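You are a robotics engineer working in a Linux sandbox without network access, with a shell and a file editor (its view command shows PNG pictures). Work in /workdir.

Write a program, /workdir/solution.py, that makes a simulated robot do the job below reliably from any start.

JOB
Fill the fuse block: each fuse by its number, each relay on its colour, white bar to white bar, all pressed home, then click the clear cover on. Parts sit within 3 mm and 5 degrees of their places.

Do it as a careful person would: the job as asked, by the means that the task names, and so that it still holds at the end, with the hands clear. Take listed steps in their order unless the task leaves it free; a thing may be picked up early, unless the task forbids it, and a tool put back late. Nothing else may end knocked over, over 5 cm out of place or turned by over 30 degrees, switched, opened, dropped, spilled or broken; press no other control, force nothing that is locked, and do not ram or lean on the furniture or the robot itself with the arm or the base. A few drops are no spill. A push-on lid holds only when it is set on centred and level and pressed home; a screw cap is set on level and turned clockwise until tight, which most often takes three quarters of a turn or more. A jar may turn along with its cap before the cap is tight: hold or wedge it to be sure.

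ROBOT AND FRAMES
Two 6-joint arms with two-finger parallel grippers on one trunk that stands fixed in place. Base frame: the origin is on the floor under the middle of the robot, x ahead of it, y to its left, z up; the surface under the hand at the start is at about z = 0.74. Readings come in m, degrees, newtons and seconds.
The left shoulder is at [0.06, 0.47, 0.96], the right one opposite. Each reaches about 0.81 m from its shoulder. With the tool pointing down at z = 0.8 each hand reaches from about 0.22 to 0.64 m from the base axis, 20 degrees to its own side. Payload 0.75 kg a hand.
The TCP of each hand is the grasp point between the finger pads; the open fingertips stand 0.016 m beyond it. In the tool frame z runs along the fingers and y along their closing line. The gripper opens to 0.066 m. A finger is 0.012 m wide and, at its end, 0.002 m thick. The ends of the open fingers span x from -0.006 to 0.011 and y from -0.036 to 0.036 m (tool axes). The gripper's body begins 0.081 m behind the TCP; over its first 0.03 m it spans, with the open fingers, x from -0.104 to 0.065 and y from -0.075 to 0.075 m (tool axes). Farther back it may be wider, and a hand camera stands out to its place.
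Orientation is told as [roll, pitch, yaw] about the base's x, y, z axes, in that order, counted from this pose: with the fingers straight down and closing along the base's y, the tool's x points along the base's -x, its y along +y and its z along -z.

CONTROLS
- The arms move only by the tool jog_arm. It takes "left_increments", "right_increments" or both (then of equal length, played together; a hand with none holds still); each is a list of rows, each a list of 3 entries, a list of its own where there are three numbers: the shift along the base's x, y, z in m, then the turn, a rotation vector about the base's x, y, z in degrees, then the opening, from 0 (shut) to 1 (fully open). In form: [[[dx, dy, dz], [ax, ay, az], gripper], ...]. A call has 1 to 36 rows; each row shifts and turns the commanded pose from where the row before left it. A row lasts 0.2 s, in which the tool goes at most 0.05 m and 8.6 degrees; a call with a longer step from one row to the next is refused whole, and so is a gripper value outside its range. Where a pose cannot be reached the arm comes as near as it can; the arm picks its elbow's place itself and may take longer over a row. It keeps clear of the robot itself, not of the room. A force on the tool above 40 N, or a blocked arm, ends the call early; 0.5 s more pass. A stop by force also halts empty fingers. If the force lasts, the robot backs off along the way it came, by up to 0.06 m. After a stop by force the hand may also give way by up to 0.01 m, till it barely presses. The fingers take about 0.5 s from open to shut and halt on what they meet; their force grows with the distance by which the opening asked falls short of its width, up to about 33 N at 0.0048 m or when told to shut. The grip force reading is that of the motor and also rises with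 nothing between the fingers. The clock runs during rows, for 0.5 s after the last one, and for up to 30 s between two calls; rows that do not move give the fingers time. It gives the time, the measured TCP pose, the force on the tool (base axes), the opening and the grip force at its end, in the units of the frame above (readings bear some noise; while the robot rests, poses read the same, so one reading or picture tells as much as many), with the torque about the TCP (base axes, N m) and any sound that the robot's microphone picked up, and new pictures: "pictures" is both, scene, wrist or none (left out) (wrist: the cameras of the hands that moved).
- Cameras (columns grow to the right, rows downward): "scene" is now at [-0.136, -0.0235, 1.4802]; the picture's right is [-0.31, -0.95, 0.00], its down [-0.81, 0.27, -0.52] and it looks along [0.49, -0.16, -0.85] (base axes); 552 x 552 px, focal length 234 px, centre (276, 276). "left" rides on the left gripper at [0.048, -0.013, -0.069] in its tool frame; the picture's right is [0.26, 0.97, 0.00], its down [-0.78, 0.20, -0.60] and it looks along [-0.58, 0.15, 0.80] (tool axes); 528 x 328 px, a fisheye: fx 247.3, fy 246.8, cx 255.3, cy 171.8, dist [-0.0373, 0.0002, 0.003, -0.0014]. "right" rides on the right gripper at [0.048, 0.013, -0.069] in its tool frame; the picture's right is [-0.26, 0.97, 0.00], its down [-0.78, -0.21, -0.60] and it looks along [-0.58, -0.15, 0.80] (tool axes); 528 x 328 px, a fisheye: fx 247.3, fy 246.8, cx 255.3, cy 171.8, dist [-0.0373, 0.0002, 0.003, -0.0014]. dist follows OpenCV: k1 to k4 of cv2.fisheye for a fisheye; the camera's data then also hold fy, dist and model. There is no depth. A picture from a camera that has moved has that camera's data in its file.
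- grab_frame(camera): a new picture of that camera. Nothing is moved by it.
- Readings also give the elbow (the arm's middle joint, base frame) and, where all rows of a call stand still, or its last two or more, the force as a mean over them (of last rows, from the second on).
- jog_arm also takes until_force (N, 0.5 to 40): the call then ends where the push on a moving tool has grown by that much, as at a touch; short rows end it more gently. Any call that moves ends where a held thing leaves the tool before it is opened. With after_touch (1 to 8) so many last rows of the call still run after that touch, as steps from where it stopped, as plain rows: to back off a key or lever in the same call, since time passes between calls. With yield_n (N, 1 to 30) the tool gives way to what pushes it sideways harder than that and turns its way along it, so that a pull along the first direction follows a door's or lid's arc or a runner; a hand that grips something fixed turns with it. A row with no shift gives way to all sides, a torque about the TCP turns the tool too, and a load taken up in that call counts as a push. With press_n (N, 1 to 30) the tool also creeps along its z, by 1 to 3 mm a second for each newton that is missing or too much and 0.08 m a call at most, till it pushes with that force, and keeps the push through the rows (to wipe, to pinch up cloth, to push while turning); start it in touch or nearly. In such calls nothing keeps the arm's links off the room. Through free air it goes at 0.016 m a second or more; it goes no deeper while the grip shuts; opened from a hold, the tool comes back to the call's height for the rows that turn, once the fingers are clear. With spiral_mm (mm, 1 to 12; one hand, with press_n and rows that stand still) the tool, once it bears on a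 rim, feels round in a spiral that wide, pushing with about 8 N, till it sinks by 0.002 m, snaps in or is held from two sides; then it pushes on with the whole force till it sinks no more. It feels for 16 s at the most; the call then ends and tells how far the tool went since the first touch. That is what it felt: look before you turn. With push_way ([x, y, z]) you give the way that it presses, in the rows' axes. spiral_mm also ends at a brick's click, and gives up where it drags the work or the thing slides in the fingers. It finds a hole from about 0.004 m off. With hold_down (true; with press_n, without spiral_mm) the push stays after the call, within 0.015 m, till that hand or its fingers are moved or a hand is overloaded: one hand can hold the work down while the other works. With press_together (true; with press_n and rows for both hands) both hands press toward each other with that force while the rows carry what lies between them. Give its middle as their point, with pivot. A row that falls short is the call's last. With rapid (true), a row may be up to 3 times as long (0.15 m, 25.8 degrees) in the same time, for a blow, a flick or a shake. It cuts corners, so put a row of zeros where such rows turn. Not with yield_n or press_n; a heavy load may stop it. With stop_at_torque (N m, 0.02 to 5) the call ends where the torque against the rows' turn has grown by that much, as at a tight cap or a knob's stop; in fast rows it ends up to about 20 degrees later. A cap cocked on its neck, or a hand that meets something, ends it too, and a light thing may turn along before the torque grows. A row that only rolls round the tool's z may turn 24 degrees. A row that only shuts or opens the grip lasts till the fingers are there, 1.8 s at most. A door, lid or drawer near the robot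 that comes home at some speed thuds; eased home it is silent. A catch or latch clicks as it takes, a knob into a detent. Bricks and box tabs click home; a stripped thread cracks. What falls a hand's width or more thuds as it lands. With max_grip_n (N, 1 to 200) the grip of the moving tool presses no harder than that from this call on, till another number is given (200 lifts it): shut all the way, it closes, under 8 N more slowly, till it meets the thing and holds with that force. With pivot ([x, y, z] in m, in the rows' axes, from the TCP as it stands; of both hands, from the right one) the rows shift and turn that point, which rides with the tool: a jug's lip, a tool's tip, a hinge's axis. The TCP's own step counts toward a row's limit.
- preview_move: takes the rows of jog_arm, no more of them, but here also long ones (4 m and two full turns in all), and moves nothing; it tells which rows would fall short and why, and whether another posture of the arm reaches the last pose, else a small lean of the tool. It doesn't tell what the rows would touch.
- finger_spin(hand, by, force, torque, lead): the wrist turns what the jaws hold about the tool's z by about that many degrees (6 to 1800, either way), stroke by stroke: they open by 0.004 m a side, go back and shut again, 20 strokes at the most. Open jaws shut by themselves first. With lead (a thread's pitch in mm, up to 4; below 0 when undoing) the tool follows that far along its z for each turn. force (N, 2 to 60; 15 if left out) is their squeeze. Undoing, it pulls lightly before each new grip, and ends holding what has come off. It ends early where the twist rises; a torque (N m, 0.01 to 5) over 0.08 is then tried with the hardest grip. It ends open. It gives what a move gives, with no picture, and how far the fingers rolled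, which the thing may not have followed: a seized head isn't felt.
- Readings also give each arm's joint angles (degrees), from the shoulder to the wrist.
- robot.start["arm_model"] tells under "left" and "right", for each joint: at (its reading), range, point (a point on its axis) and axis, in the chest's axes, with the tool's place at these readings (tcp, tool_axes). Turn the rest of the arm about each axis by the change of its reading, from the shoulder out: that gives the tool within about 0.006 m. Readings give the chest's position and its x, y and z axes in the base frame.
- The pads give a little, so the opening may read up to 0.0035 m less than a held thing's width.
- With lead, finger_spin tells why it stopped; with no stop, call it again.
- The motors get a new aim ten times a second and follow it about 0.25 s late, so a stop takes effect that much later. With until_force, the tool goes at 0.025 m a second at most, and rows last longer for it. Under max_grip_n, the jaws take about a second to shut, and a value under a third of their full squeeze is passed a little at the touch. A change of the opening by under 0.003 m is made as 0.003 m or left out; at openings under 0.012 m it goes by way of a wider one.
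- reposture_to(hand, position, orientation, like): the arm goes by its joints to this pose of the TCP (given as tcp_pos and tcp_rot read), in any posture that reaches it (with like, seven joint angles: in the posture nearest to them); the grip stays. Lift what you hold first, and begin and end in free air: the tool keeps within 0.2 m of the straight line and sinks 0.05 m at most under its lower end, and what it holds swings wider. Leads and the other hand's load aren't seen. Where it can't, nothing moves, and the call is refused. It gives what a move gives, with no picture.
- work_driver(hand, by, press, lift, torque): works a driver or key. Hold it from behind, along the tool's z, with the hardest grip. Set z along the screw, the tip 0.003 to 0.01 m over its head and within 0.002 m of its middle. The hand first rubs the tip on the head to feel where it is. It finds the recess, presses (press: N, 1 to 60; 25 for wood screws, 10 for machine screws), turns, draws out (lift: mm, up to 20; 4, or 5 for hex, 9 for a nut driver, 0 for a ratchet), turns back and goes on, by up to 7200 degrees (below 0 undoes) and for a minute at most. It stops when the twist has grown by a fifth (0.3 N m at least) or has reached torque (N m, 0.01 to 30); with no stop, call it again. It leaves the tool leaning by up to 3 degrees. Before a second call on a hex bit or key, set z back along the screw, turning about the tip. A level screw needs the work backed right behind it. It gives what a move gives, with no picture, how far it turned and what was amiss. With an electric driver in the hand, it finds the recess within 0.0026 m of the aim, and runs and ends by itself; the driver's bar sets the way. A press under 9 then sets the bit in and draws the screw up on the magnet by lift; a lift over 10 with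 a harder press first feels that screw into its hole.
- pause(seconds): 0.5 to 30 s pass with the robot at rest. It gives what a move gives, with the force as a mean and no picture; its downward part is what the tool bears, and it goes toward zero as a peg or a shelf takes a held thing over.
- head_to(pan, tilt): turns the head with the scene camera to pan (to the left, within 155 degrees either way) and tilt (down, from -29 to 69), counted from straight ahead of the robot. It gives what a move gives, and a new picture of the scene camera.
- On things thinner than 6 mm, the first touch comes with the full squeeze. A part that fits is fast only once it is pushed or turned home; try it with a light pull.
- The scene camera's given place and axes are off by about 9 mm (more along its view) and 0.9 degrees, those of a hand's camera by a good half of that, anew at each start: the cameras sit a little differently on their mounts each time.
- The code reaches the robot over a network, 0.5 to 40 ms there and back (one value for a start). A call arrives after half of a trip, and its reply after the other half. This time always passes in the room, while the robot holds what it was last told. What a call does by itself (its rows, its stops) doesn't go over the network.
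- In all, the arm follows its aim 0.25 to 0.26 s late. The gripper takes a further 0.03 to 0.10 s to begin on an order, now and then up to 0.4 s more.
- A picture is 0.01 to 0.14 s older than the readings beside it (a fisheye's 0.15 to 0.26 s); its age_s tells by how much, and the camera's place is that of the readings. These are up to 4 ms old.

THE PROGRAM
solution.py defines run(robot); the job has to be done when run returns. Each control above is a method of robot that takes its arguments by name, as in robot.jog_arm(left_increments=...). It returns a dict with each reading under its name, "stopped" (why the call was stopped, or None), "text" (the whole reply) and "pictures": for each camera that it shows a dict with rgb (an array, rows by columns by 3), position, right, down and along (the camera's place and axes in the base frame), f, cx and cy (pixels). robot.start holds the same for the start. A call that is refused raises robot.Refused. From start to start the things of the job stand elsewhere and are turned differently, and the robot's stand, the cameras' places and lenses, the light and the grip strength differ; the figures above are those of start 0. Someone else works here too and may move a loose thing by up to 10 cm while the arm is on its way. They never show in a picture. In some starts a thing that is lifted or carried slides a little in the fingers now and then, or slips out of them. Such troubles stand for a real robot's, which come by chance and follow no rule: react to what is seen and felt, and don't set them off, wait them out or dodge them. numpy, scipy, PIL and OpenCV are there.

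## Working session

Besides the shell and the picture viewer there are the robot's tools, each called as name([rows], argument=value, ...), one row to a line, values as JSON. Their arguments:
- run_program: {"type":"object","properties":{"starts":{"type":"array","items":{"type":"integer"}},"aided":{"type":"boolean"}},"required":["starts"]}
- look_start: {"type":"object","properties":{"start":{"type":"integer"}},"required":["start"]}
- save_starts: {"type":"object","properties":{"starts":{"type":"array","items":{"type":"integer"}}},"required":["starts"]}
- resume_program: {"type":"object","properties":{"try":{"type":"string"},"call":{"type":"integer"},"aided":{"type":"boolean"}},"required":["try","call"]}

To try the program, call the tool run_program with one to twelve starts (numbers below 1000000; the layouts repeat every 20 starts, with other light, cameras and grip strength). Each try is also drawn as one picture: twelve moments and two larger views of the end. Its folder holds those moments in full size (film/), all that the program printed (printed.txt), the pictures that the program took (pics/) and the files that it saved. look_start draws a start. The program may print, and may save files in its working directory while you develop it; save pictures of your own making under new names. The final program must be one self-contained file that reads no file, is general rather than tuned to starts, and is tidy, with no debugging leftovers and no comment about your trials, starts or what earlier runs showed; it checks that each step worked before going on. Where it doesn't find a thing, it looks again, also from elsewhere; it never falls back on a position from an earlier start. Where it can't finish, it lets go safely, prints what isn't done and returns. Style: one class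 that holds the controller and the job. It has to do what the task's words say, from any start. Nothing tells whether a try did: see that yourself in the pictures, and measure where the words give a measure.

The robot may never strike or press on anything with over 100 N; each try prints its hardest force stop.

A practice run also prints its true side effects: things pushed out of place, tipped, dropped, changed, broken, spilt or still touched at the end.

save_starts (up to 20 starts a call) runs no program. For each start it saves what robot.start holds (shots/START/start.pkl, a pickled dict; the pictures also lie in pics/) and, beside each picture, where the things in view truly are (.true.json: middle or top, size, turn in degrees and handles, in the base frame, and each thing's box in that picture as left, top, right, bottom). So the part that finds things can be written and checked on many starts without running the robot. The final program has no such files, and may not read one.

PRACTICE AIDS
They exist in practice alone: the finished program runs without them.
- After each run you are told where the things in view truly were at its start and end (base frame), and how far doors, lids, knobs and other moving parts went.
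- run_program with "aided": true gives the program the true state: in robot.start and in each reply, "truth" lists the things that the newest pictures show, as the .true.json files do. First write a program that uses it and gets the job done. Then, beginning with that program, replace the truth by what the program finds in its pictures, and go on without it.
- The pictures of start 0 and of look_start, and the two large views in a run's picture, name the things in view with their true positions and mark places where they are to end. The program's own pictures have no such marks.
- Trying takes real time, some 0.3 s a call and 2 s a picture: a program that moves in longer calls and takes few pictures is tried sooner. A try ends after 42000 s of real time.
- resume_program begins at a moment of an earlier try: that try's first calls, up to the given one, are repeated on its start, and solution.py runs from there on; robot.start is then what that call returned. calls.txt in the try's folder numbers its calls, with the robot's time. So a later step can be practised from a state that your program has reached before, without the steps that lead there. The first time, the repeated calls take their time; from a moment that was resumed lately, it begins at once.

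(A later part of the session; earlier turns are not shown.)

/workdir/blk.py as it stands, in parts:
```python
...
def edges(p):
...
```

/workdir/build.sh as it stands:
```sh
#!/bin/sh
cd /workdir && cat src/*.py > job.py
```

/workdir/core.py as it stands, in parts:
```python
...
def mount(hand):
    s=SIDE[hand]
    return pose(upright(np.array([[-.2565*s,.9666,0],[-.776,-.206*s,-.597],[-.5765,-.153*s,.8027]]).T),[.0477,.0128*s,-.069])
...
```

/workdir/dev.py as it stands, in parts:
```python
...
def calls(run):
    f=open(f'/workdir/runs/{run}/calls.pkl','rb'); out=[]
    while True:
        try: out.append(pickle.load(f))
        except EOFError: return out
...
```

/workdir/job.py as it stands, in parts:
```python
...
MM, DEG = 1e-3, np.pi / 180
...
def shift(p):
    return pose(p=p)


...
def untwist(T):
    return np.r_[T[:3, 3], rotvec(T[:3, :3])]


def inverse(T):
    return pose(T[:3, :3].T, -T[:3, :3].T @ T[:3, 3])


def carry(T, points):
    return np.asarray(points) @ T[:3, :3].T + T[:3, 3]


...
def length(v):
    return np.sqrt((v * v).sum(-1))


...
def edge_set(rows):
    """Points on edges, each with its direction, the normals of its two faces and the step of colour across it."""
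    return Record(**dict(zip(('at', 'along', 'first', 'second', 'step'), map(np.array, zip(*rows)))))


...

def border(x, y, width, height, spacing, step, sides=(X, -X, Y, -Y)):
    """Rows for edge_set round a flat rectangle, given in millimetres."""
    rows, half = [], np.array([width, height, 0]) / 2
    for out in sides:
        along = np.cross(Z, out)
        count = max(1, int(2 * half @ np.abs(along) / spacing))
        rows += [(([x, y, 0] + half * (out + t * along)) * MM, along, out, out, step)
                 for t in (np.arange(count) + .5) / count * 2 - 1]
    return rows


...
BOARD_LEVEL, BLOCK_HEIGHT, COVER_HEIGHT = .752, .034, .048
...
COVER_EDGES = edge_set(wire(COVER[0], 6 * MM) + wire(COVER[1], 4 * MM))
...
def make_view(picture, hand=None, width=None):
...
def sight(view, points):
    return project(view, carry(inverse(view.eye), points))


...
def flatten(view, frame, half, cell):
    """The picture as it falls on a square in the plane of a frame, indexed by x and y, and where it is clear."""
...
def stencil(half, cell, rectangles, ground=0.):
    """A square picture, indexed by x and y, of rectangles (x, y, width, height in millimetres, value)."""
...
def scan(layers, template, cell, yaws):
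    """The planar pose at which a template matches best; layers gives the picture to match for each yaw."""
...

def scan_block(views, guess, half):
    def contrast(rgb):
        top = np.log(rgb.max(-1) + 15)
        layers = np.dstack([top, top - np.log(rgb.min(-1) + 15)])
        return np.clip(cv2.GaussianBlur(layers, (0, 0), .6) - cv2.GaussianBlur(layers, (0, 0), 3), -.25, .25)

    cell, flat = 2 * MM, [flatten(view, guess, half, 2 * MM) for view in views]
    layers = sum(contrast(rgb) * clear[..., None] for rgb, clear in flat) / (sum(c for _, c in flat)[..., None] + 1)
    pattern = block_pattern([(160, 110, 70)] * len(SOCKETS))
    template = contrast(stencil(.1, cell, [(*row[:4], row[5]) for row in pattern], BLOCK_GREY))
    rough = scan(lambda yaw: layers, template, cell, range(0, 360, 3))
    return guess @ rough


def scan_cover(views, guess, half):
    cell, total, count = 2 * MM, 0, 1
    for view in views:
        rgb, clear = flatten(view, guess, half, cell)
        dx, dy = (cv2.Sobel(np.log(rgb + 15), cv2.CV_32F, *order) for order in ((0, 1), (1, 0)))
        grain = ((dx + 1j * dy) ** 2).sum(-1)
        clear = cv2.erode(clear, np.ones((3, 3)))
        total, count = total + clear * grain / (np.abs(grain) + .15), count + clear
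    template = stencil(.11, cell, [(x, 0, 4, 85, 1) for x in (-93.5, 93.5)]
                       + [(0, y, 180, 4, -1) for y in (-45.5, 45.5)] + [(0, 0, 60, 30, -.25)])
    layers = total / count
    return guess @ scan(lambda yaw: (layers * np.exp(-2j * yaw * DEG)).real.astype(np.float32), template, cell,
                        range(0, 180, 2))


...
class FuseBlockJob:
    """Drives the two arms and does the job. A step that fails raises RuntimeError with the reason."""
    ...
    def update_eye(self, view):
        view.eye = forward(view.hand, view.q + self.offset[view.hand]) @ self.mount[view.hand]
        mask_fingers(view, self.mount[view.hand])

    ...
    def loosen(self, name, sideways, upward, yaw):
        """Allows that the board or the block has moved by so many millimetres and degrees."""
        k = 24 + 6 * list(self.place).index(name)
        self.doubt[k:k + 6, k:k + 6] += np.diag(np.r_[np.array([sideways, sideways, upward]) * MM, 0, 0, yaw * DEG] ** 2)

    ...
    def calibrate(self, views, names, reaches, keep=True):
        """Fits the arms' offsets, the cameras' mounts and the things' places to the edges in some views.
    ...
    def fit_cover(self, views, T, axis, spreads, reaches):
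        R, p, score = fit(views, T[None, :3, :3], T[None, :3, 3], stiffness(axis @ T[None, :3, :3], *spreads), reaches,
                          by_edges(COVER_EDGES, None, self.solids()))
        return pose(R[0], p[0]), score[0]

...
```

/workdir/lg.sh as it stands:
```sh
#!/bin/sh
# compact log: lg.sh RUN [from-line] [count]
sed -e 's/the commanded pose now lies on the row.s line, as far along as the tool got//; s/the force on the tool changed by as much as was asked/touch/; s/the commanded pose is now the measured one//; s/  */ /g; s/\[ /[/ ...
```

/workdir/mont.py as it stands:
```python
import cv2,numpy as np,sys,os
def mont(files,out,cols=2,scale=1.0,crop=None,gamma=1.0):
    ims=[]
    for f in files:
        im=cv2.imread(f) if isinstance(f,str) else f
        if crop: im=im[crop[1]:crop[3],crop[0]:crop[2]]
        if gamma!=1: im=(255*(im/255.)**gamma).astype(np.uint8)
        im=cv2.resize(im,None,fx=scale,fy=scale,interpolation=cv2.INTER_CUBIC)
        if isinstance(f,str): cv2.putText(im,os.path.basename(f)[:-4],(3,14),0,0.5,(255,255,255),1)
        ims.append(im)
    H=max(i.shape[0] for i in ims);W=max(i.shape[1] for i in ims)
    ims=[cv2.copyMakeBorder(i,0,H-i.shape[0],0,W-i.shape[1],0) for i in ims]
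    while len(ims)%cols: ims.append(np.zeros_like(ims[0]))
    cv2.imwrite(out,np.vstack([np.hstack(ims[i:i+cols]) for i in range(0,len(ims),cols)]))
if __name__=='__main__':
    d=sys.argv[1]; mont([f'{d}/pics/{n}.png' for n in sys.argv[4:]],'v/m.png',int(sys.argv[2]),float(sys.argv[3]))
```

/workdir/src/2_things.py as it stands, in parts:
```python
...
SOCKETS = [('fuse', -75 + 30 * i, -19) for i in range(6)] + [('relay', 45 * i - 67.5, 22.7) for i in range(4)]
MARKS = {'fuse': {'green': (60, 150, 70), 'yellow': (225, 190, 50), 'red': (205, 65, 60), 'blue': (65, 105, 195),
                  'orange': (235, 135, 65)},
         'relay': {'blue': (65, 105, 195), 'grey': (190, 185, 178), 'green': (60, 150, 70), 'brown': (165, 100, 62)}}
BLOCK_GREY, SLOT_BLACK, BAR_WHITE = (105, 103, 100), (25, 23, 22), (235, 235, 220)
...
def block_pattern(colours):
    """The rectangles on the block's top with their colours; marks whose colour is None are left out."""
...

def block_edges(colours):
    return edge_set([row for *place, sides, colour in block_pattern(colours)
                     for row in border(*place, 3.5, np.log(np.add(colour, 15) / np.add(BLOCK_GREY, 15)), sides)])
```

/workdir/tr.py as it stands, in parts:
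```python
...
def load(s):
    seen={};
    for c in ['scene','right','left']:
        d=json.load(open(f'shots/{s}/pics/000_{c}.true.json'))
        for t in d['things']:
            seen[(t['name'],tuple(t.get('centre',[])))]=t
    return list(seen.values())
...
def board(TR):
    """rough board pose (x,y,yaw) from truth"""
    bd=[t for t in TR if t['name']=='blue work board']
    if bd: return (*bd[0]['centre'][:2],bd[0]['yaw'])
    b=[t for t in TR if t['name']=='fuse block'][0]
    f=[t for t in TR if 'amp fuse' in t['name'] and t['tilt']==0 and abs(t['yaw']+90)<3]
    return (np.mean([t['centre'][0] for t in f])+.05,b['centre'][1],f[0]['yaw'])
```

View /workdir/v/m.png

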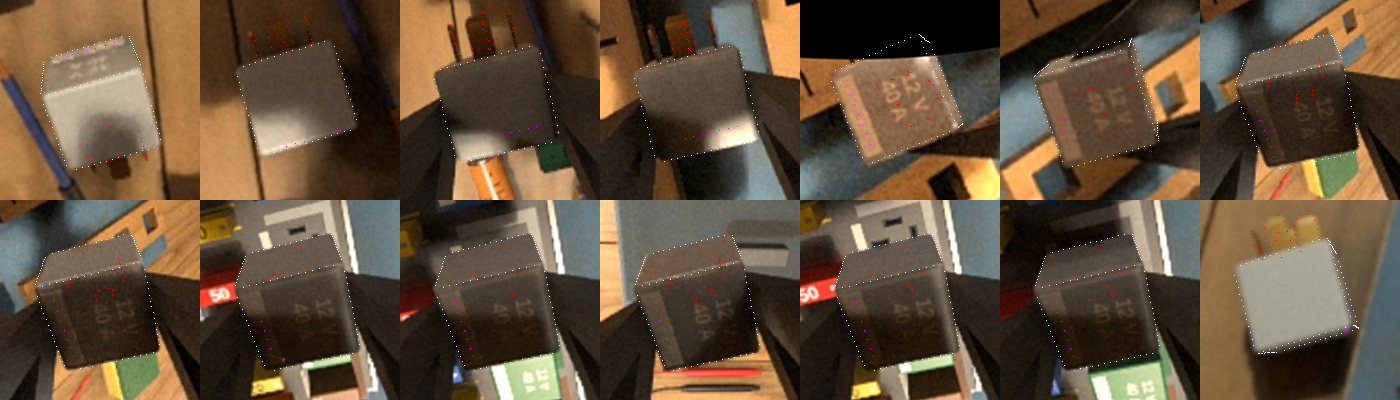

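```bash
cd /workdir && python3 - <<'E'
import re
s=open('src/1_geometry.py').read()
s=s.replace('''def border(x, y, width, height, spacing, step, sides=(X, -X, Y, -Y)):''','''def border(x, y, width, height, spacing, step, sides=(X, -X, Y, -Y), z=0):''')
s=s.replace("(([x, y, 0] + half * (out + t * along)) * MM","(([x, y, z] + half * (out + t * along)) * MM")
open('src/1_geometry.py','w').write(s)
s=open('src/2_things.py').read()
s=s.replace('''def block_edges(colours):
    return edge_set([row for *place, sides, colour in block_pattern(colours)
                     for row in border(*place, 3.5, np.log(np.add(colour, 15) / np.add(BLOCK_GREY, 15)), sides)])
''','''def block_edges(colours):
    """The edges on the block's top, and those of the fuses' numbered labels on its foot."""
    rows = [row for *place, sides, colour in block_pattern(colours)
            for row in border(*place, 3.5, np.log(np.add(colour, 15) / np.add(BLOCK_GREY, 15)), sides)]
    for (kind, x, _), colour in zip(SOCKETS, colours):
        if kind == 'fuse' and colour is not None:
            rows += border(x, -57.5, 26, 15.5, 3.5, np.log(np.add(colour, 15) / np.add(BAR_WHITE, 15)), z=-25.8)
    return edge_set(rows)
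''')
open('src/2_things.py','w').write(s)
E
./build.sh; cat > t_blk.py <<'E'
from job import *
import job as J, trial, pickle, glob, copy, re
np.set_printoptions(suppress=True,precision=2,linewidth=200)
TR=[];FA=[]
rng=np.random.default_rng(0)
for run in ('021_start60','021_start67','021_start73'):
  log=open(f'runs/{run}/log.txt').read()
  for n in map(int,re.findall(r'^insert (\d+)',log,re.M)):
    s0=pickle.load(open(f'runs/{run}/st_{n:04d}.pkl','rb'))
    fs=[f for f in sorted(glob.glob(f'runs/{run}/crops/*.pkl')) if n<int(f[-8:-4])<n+10]
    out=[]
    for f in fs:
        v=pickle.load(open(f,'rb'))[0][0]
        if v.hand!='right' or v.width>.03 or length(v.eye[:3,3]-s0.place['block'][:3,3])>.19 or (v.eye@inverse(s0.mount['right']))[2,2]>-.97: continue
        r=[]
        for new in (0,1):
            s=copy.deepcopy(s0)
            if new: s.edges['block']=block_edges([MARKS[p.kind][p.colour] for p in s.parts])
            s.update_eye(v); e=v.eye; B=s.place['block']; s.loosen('block',.7,.1,.5); r.append(s.calibrate([v],['block'],(6,4,3,2,2))['block'])
        d=untwist(inverse(inverse(e)@B)@inverse(v.eye)@s.place['block'])
        fa=[]
        for k in range(6):
            s=copy.deepcopy(s0); s.edges['block']=block_edges([MARKS[p.kind][p.colour] for p in s.parts]); a=rng.uniform(0,6.3); m=rng.uniform(.008,.06)
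            s.place['block']=s.place['block']@shift([m*np.cos(a),m*np.sin(a),0] if k else [.03,0,0]); s.update_eye(v); s.loosen('block',.7,.1,.5); fa.append(s.calibrate([v],['block'],(6,4,3,2,2))['block'])
        TR.append(r); FA.append(fa); out.append('%.2f>%.2f(%.1fmm) f%.2f/%.2f'%(*r,length(d[:3])*1000,fa[0],max(fa[1:])))
    print(run[-2:],n,*out)
E
python3 t_blk.py
```

```text
60 70 0.43>0.53(0.5mm) f0.20/0.05 0.34>0.49(0.3mm) f0.19/0.10
60 96 0.44>0.52(0.2mm) f0.18/0.09 0.47>0.57(0.1mm) f0.19/0.03
60 123 0.50>0.56(0.3mm) f0.15/0.15 0.37>0.51(0.3mm) f0.18/0.05
60 206 0.39>0.48(0.1mm) f0.13/0.12 0.25>0.45(0.2mm) f0.15/0.06
60 246 0.49>0.57(0.1mm) f0.14/0.07 0.31>0.49(0.3mm) f0.17/0.09
60 274 0.28>0.40(0.4mm) f0.11/0.05
60 312 0.30>0.43(0.1mm) f0.12/0.05 0.33>0.51(0.1mm) f0.14/0.05
60 347 0.42>0.49(0.2mm) f0.10/0.07 0.28>0.43(0.0mm) f0.14/0.06
60 387 0.45>0.49(0.2mm) f0.08/0.05 0.34>0.47(0.1mm) f0.16/0.07
60 420 0.56>0.56(0.4mm) f0.07/0.15 0.57>0.54(0.5mm) f0.05/0.09
67 92 0.48>0.63(0.3mm) f0.23/0.05 0.50>0.69(0.2mm) f0.24/0.07
67 167 0.53>0.66(0.1mm) f0.23/0.12 0.53>0.63(0.1mm) f0.22/0.13
67 199 0.57>0.66(0.3mm) f0.19/0.08 0.46>0.62(0.3mm) f0.20/0.09
67 290 0.60>0.67(0.3mm) f0.15/0.09 0.44>0.60(0.3mm) f0.18/0.09
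67 349 0.48>0.63(0.2mm) f0.16/0.13 0.59>0.70(0.3mm) f0.17/0.10
67 427 0.40>0.53(0.1mm) f0.15/0.15 0.38>0.56(0.2mm) f0.19/0.18
67 503 0.54>0.55(0.3mm) f0.04/0.10 0.53>0.55(0.3mm) f0.04/0.05
67 574 0.73>0.72(0.2mm) f0.06/0.05 0.57>0.54(0.2mm) f0.06/0.03
67 655 0.59>0.62(0.2mm) f0.16/0.14 0.59>0.61(0.2mm) f0.13/0.08
67 758 0.34>0.44(0.1mm) f0.11/0.12 0.32>0.40(0.1mm) f0.12/0.06
67 799 0.39>0.47(0.2mm) f0.11/0.05 0.33>0.39(0.4mm) f0.15/0.05
73 84 0.43>0.55(0.1mm) f0.21/0.12 0.41>0.58(0.1mm) f0.19/0.03
73 168 0.54>0.58(0.1mm) f0.19/0.09 0.55>0.63(0.1mm) f0.19/0.08
73 251 0.49>0.57(0.2mm) f0.17/0.04 0.47>0.55(0.2mm) f0.19/0.15
73 328 0.41>0.53(0.0mm) f0.14/0.14 0.32>0.48(0.2mm) f0.15/0.12
73 404 0.25>0.44(0.1mm) f0.12/0.04
73 442 0.28>0.45(0.3mm) f0.13/0.12
73 482 0.26>0.44(0.2mm) f0.14/0.04
73 521 0.25>0.42(0.2mm) f0.13/0.04
73 560 0.25>0.43(0.2mm) f0.14/0.05
73 599 0.22>0.44(0.2mm) f0.13/0.05
```

```bash
cd /workdir && ./lg.sh 021_start67 1 900 | grep -A22 "^check_seats" | cut -c1-150 | tail -13;  ./lg.sh 021_start67 1 900 | grep -A22 "^close_cover"; cat > t_cov2.py <<'E'
from job import *
import trial,pickle,glob,time
from mont import mont
np.set_printoptions(suppress=True,precision=2,linewidth=200)
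run='021_start67'; s=pickle.load(open(sorted(glob.glob(f'runs/{run}/st_*.pkl'))[-1],'rb')); board=s.place['board']; ims=[]
for f in sorted(glob.glob(f'runs/{run}/covers/*.pkl')):
    V,T,U,a,sol=pickle.load(open(f,'rb')); print(f[-8:],len(V),carry(inverse(board),U[:3,3])*1000)
    im=V[0].rgb[...,::-1].copy(); 
    for u in sight(V[0],carry(U,COVER_EDGES.at)): cv2.circle(im,(int(u[0]),int(u[1])),1,(0,0,255),-1)
    ims.append(im)
    if len(V)>1:
      for x in (.24,0):
        for h in (36,48,68,82,100):
            t0=time.time(); G=scan_cover(V,board@shift([x,0,h*MM]),.24); C,sc=FuseBlockJob.fit_cover(s,V,G,Z,(4,.3,.2,3) if h<50 else (4,5,6,3),(6,5,4,3,2,2)); print('  ',x,h,'sc %.2f'%sc,carry(inverse(board),C[:3,3])*1000,'tilt %.1f'%(np.arccos(C[2,2])/DEG),'%.1fs'%(time.time()-t0))
mont(ims,'v/m.png',2)
V=pickle.load(open([f for f in sorted(glob.glob(f'runs/{run}/crops/*.pkl'))][-1],'rb'))[0]; print(len(V))
B=scan_block(V,board@shift(Z*BLOCK_HEIGHT),.26); print(untwist(inverse(s.place['block'])@B)*[1000,1000,1000,57,57,57])
E
python3 t_cov2.py
```

```text
 refit 828 check_seats sc 0.58 [-0.4 -0.1 0.9] [-1.8 -0.8 0.3] err [-0.1 -0.8 -0.5] tilt 2/2
 refit 828 check_seats sc 0.55 [0.5 -0.4 1.2] [-2.1 0.7 -1.2] err [0.1 -0.6 -0.2] tilt 2/1
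 refit 828 check_seats sc 0.55 [0.8 -0.5 0.8] [-1. 1.8 0.3] err [0.6 -0.8 -0.6] tilt 2/1
close_cover 828 t=1444
 cover 836 sc 0.59 [-0.5 0.3 -0.8] [-0.1 0.1 -0.1] err [1.6 -1.7 -0.9] yaw -90.8/-91.0
 cover 838 sc 0.42 [-0.1 0.6 -0.1] [-0. 0. -0.4] err [2.1 -1.6 -1.1] yaw -91.2/-91.0
 take 844 [-0.4 1.7 0.7] [-0.2 -0.1 -0.1] w 13.2 F [3.1 2.4 5.3]
 cover 846 sc 0.53 [-1.5 -0. -1.1] [0.1 -0.6 -0.1] err [0.9 0.4 -2.] yaw -90.3/-90.0
 bear 854 6 [-0.6 -1.9 6.6] [-0.1 0.1 -0.1] F [1. 1. 3.] 
 bear 855 14 [0.5 -1.1 -0.5] [-0.1 -0.1 0.] F [5. 4. 10.] CLICK
 bear 856 20 [0.7 -1. -0.7] [-0.1 -0.2 0.] F [4. 4. 26.] 
 bear 857 0 [0.6 -1. -0.5] [-0.1 -0.1 0.] F [-0. 1. 7.] 
 cover 863 sc 0.59 [0.3 1. -1.1] [-0.6 0.3 -0.2] err [1.1 -0.6 -1.2] yaw -90.7/-91.0
close_cover 828 t=1444
 cover 836 sc 0.59 [-0.5 0.3 -0.8] [-0.1 0.1 -0.1] err [1.6 -1.7 -0.9] yaw -90.8/-91.0
 cover 838 sc 0.42 [-0.1 0.6 -0.1] [-0. 0. -0.4] err [2.1 -1.6 -1.1] yaw -91.2/-91.0
 take 844 [-0.4 1.7 0.7] [-0.2 -0.1 -0.1] w 13.2 F [3.1 2.4 5.3]
 cover 846 sc 0.53 [-1.5 -0. -1.1] [0.1 -0.6 -0.1] err [0.9 0.4 -2.] yaw -90.3/-90.0
 bear 854 6 [-0.6 -1.9 6.6] [-0.1 0.1 -0.1] F [1. 1. 3.] 
 bear 855 14 [0.5 -1.1 -0.5] [-0.1 -0.1 0.] F [5. 4. 10.] CLICK
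 bear 856 20 [0.7 -1. -0.7] [-0.1 -0.2 0.] F [4. 4. 26.] 
 bear 857 0 [0.6 -1. -0.5] [-0.1 -0.1 0.] F [-0. 1. 7.] 
 cover 863 sc 0.59 [0.3 1. -1.1] [-0.6 0.3 -0.2] err [1.1 -0.6 -1.2] yaw -90.7/-91.0
0836.pkl 4 [237.54   0.31  47.23]
   0.24 36 sc 0.29 [237.89  -0.47  37.17] tilt 0.4 0.3s
   0.24 48 sc 0.59 [237.54   0.31  47.23] tilt 0.2 0.3s
   0.24 68 sc 0.32 [237.76   3.3   69.67] tilt 0.3 0.3s
   0.24 82 sc 0.25 [ 251.16 -117.46   81.65] tilt 0.2 0.3s
   0.24 100 sc 0.37 [83.53 50.54 98.36] tilt 2.3 0.3s
   0 36 sc 0.33 [11.04 11.06 36.  ] tilt 0.2 0.3s
   0 48 sc 0.41 [ 28.15 -39.03  47.78] tilt 0.1 0.3s
   0 68 sc 0.30 [ 48.68 -37.1   68.29] tilt 0.4 0.3s
   0 82 sc 0.47 [-55.81  23.65  82.98] tilt 1.6 0.3s
   0 100 sc 0.39 [-67.55  -6.09 103.26] tilt 6.3 0.3s
0838.pkl 1 [237.44   0.86  47.08]
0846.pkl 1 [ -1.87   7.36 113.02]
0863.pkl 2 [ 0.34 11.77 66.87]
   0.24 36 sc 0.26 [176.84 179.29  35.97] tilt 0.1 0.3s
   0.24 48 sc 0.28 [166.47 167.21  47.97] tilt 0.2 0.3s
   0.24 68 sc 0.30 [162.39 123.95  69.67] tilt 2.2 0.3s
   0.24 82 sc 0.35 [145.82 120.32  80.19] tilt 1.3 0.3s
   0.24 100 sc 0.31 [108.27 113.18 102.05] tilt 0.8 0.3s
   0 36 sc 0.34 [ 0.33 19.36 36.02] tilt 0.2 0.3s
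   0 48 sc 0.28 [15.26  9.04 48.1 ] tilt 0.1 0.3s
   0 68 sc 0.59 [ 0.3  11.88 66.84] tilt 0.9 0.3s
   0 82 sc 0.40 [-13.14   8.46  75.64] tilt 4.7 0.3s
   0 100 sc 0.31 [108.27 113.18 102.05] tilt 0.8 0.3s
4
[-189.91   51.92    0.06    0.02    0.07  178.87]
```

View /workdir/v/m.png

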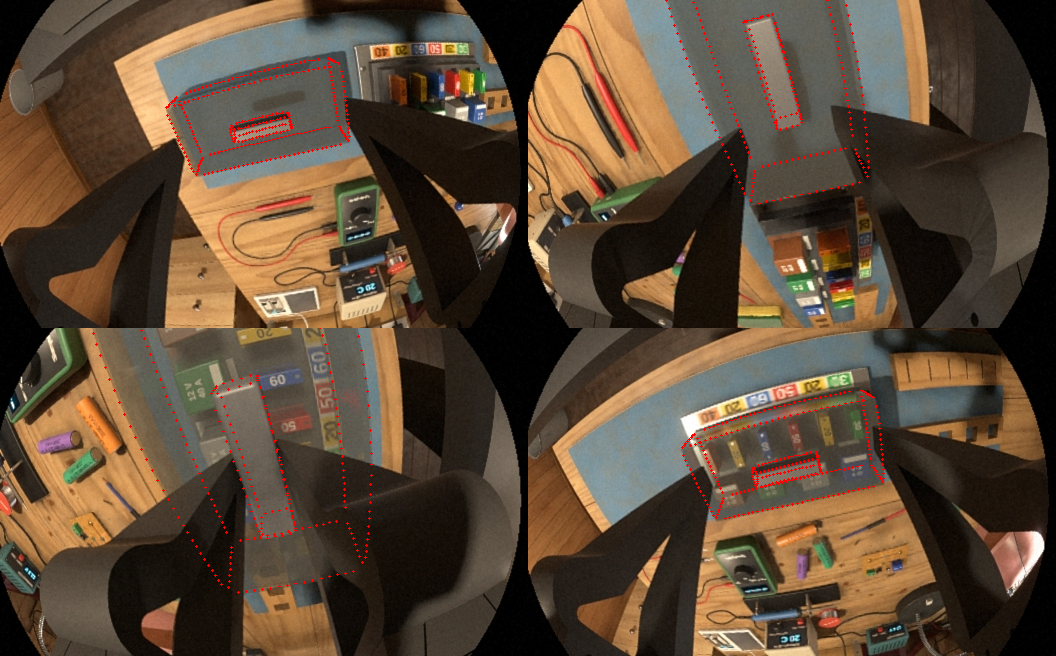

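```bash
cd /workdir && python3 - <<'E'
s=open('src/3_vision.py').read()
a=s.index('def scan_block'); b=s.index('def scan_cover')
s=s[:a]+'''def scan_block(views, guess, half):
    """Finds the block by the pattern on its top and by the strip of labels on its foot."""
    def contrast(rgb):
        top = np.log(rgb.max(-1) + 15)
        layers = np.dstack([top, top - np.log(rgb.min(-1) + 15)])
        return np.clip(cv2.GaussianBlur(layers, (0, 0), .6) - cv2.GaussianBlur(layers, (0, 0), 3), -.25, .25)

    cell, some_colour, layers = 2 * MM, (160, 110, 70), []
    for level in (0, LABEL_LEVEL * MM):
        flat = [flatten(view, guess @ shift(level * Z), half, cell) for view in views]
        count = sum(clear for _, clear in flat)[..., None] + 1
        layers.append(sum(contrast(rgb) * clear[..., None] for rgb, clear in flat) / count)
    top = [(*row[:4], row[5]) for row in block_pattern([some_colour] * len(SOCKETS))]
    foot = [(0, LABELS[0][1], 180, 18, BAR_WHITE)] + [(*label, some_colour) for label in LABELS]
    template = np.dstack([contrast(stencil(.12, cell, pattern, BLOCK_GREY)) for pattern in (top, foot)])
    layers = np.dstack(layers)
    return guess @ scan(lambda yaw: layers, template, cell, range(0, 360, 3))


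'''+s[b:]
open('src/3_vision.py','w').write(s)
s=open('src/2_things.py').read()
s=s.replace('''MARKS = {''','''LABELS, LABEL_LEVEL = [(x, -57.5, 26, 15.5) for kind, x, _ in SOCKETS if kind == 'fuse'], -25.8
MARKS = {''')
s=s.replace('''    for (kind, x, _), colour in zip(SOCKETS, colours):
        if kind == 'fuse' and colour is not None:
            rows += border(x, -57.5, 26, 15.5, 3.5, np.log(np.add(colour, 15) / np.add(BAR_WHITE, 15)), z=-25.8)
''','''    for label, colour in zip(LABELS, colours):
        if colour is not None:
            rows += border(*label, 3.5, np.log(np.add(colour, 15) / np.add(BAR_WHITE, 15)), z=LABEL_LEVEL)
''')
open('src/2_things.py','w').write(s)
E
./build.sh; cat > t_scanb.py <<'E'
from job import *
import trial,pickle,glob,time,sv,re
from dev import calls
np.set_printoptions(suppress=True,precision=1,linewidth=200)
def test(tag,s,V):
    board=s.place['board']; t0=time.time(); B=scan_block(V,board@shift(Z*BLOCK_HEIGHT),.26); print(tag,len(V),untwist(inverse(s.place['block'])@B)[[0,1,5]]*[1000,1000,57],'%.1fs'%(time.time()-t0))
run='021_start67'; s=pickle.load(open(sorted(glob.glob(f'runs/{run}/st_*.pkl'))[-1],'rb'))
V=pickle.load(open([f for f in sorted(glob.glob(f'runs/{run}/crops/*.pkl'))][-1],'rb'))[0]; test('full',s,V); test('full2',s,V[:2]); test('full2',s,V[2:])
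for run in ('021_start60','021_start67','021_start73'):
    L=calls(run); log=open(f'runs/{run}/log.txt').read(); sts=[int(f[-8:-4]) for f in sorted(glob.glob(f'runs/{run}/st_*.pkl'))]
    for n in list(map(int,re.findall(r'^survey (\d+)',log,re.M)))[:4]:
        e=min(k for k in sts if k>n); s=pickle.load(open(f'runs/{run}/st_{e:04d}.pkl','rb')); V=[]
        for _,kw,r in L[n:e]:
            if 'right' in r.get('pictures',{}): v=make_view(r['pictures']['right'],'right',r['right_grip_width']); s.update_eye(v); V.append(v)
        test('%s %d seated %d'%(run,n,sum(p.seated for p in s.parts)),s,V)
E
python3 t_scanb.py
```

```text
full 4 [-0.1 -0.8 -0.2] 1.4s
full2 2 [-0.1 -0.8 -0.2] 1.4s
full2 2 [21.9 -0.8 -0.2] 1.4s
021_start60 2 seated 0 7 [-0.2  1.2 -0.3] 1.6s
021_start60 213 seated 3 7 [-0.4  1.  -0.2] 1.6s
021_start60 279 seated 4 7 [-0.4  1.  -0.1] 1.6s
021_start60 354 seated 5 7 [-0.5  1.1 -0.2] 1.6s
021_start67 2 seated 0 7 [-0.2  1.  -0.1] 1.6s
021_start67 766 seated 9 7 [-0.2 -0.8 -0.2] 1.6s
021_start73 2 seated 0 7 [-0.4  0.1 -0.8] 1.5s
021_start73 409 seated 4 7 [-0.4  0.1 -0.8] 1.5s
021_start73 448 seated 4 8 [-0.4  0.1 -0.8] 1.5s
021_start73 488 seated 4 7 [-0.4  0.2 -0.8] 1.5s
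```

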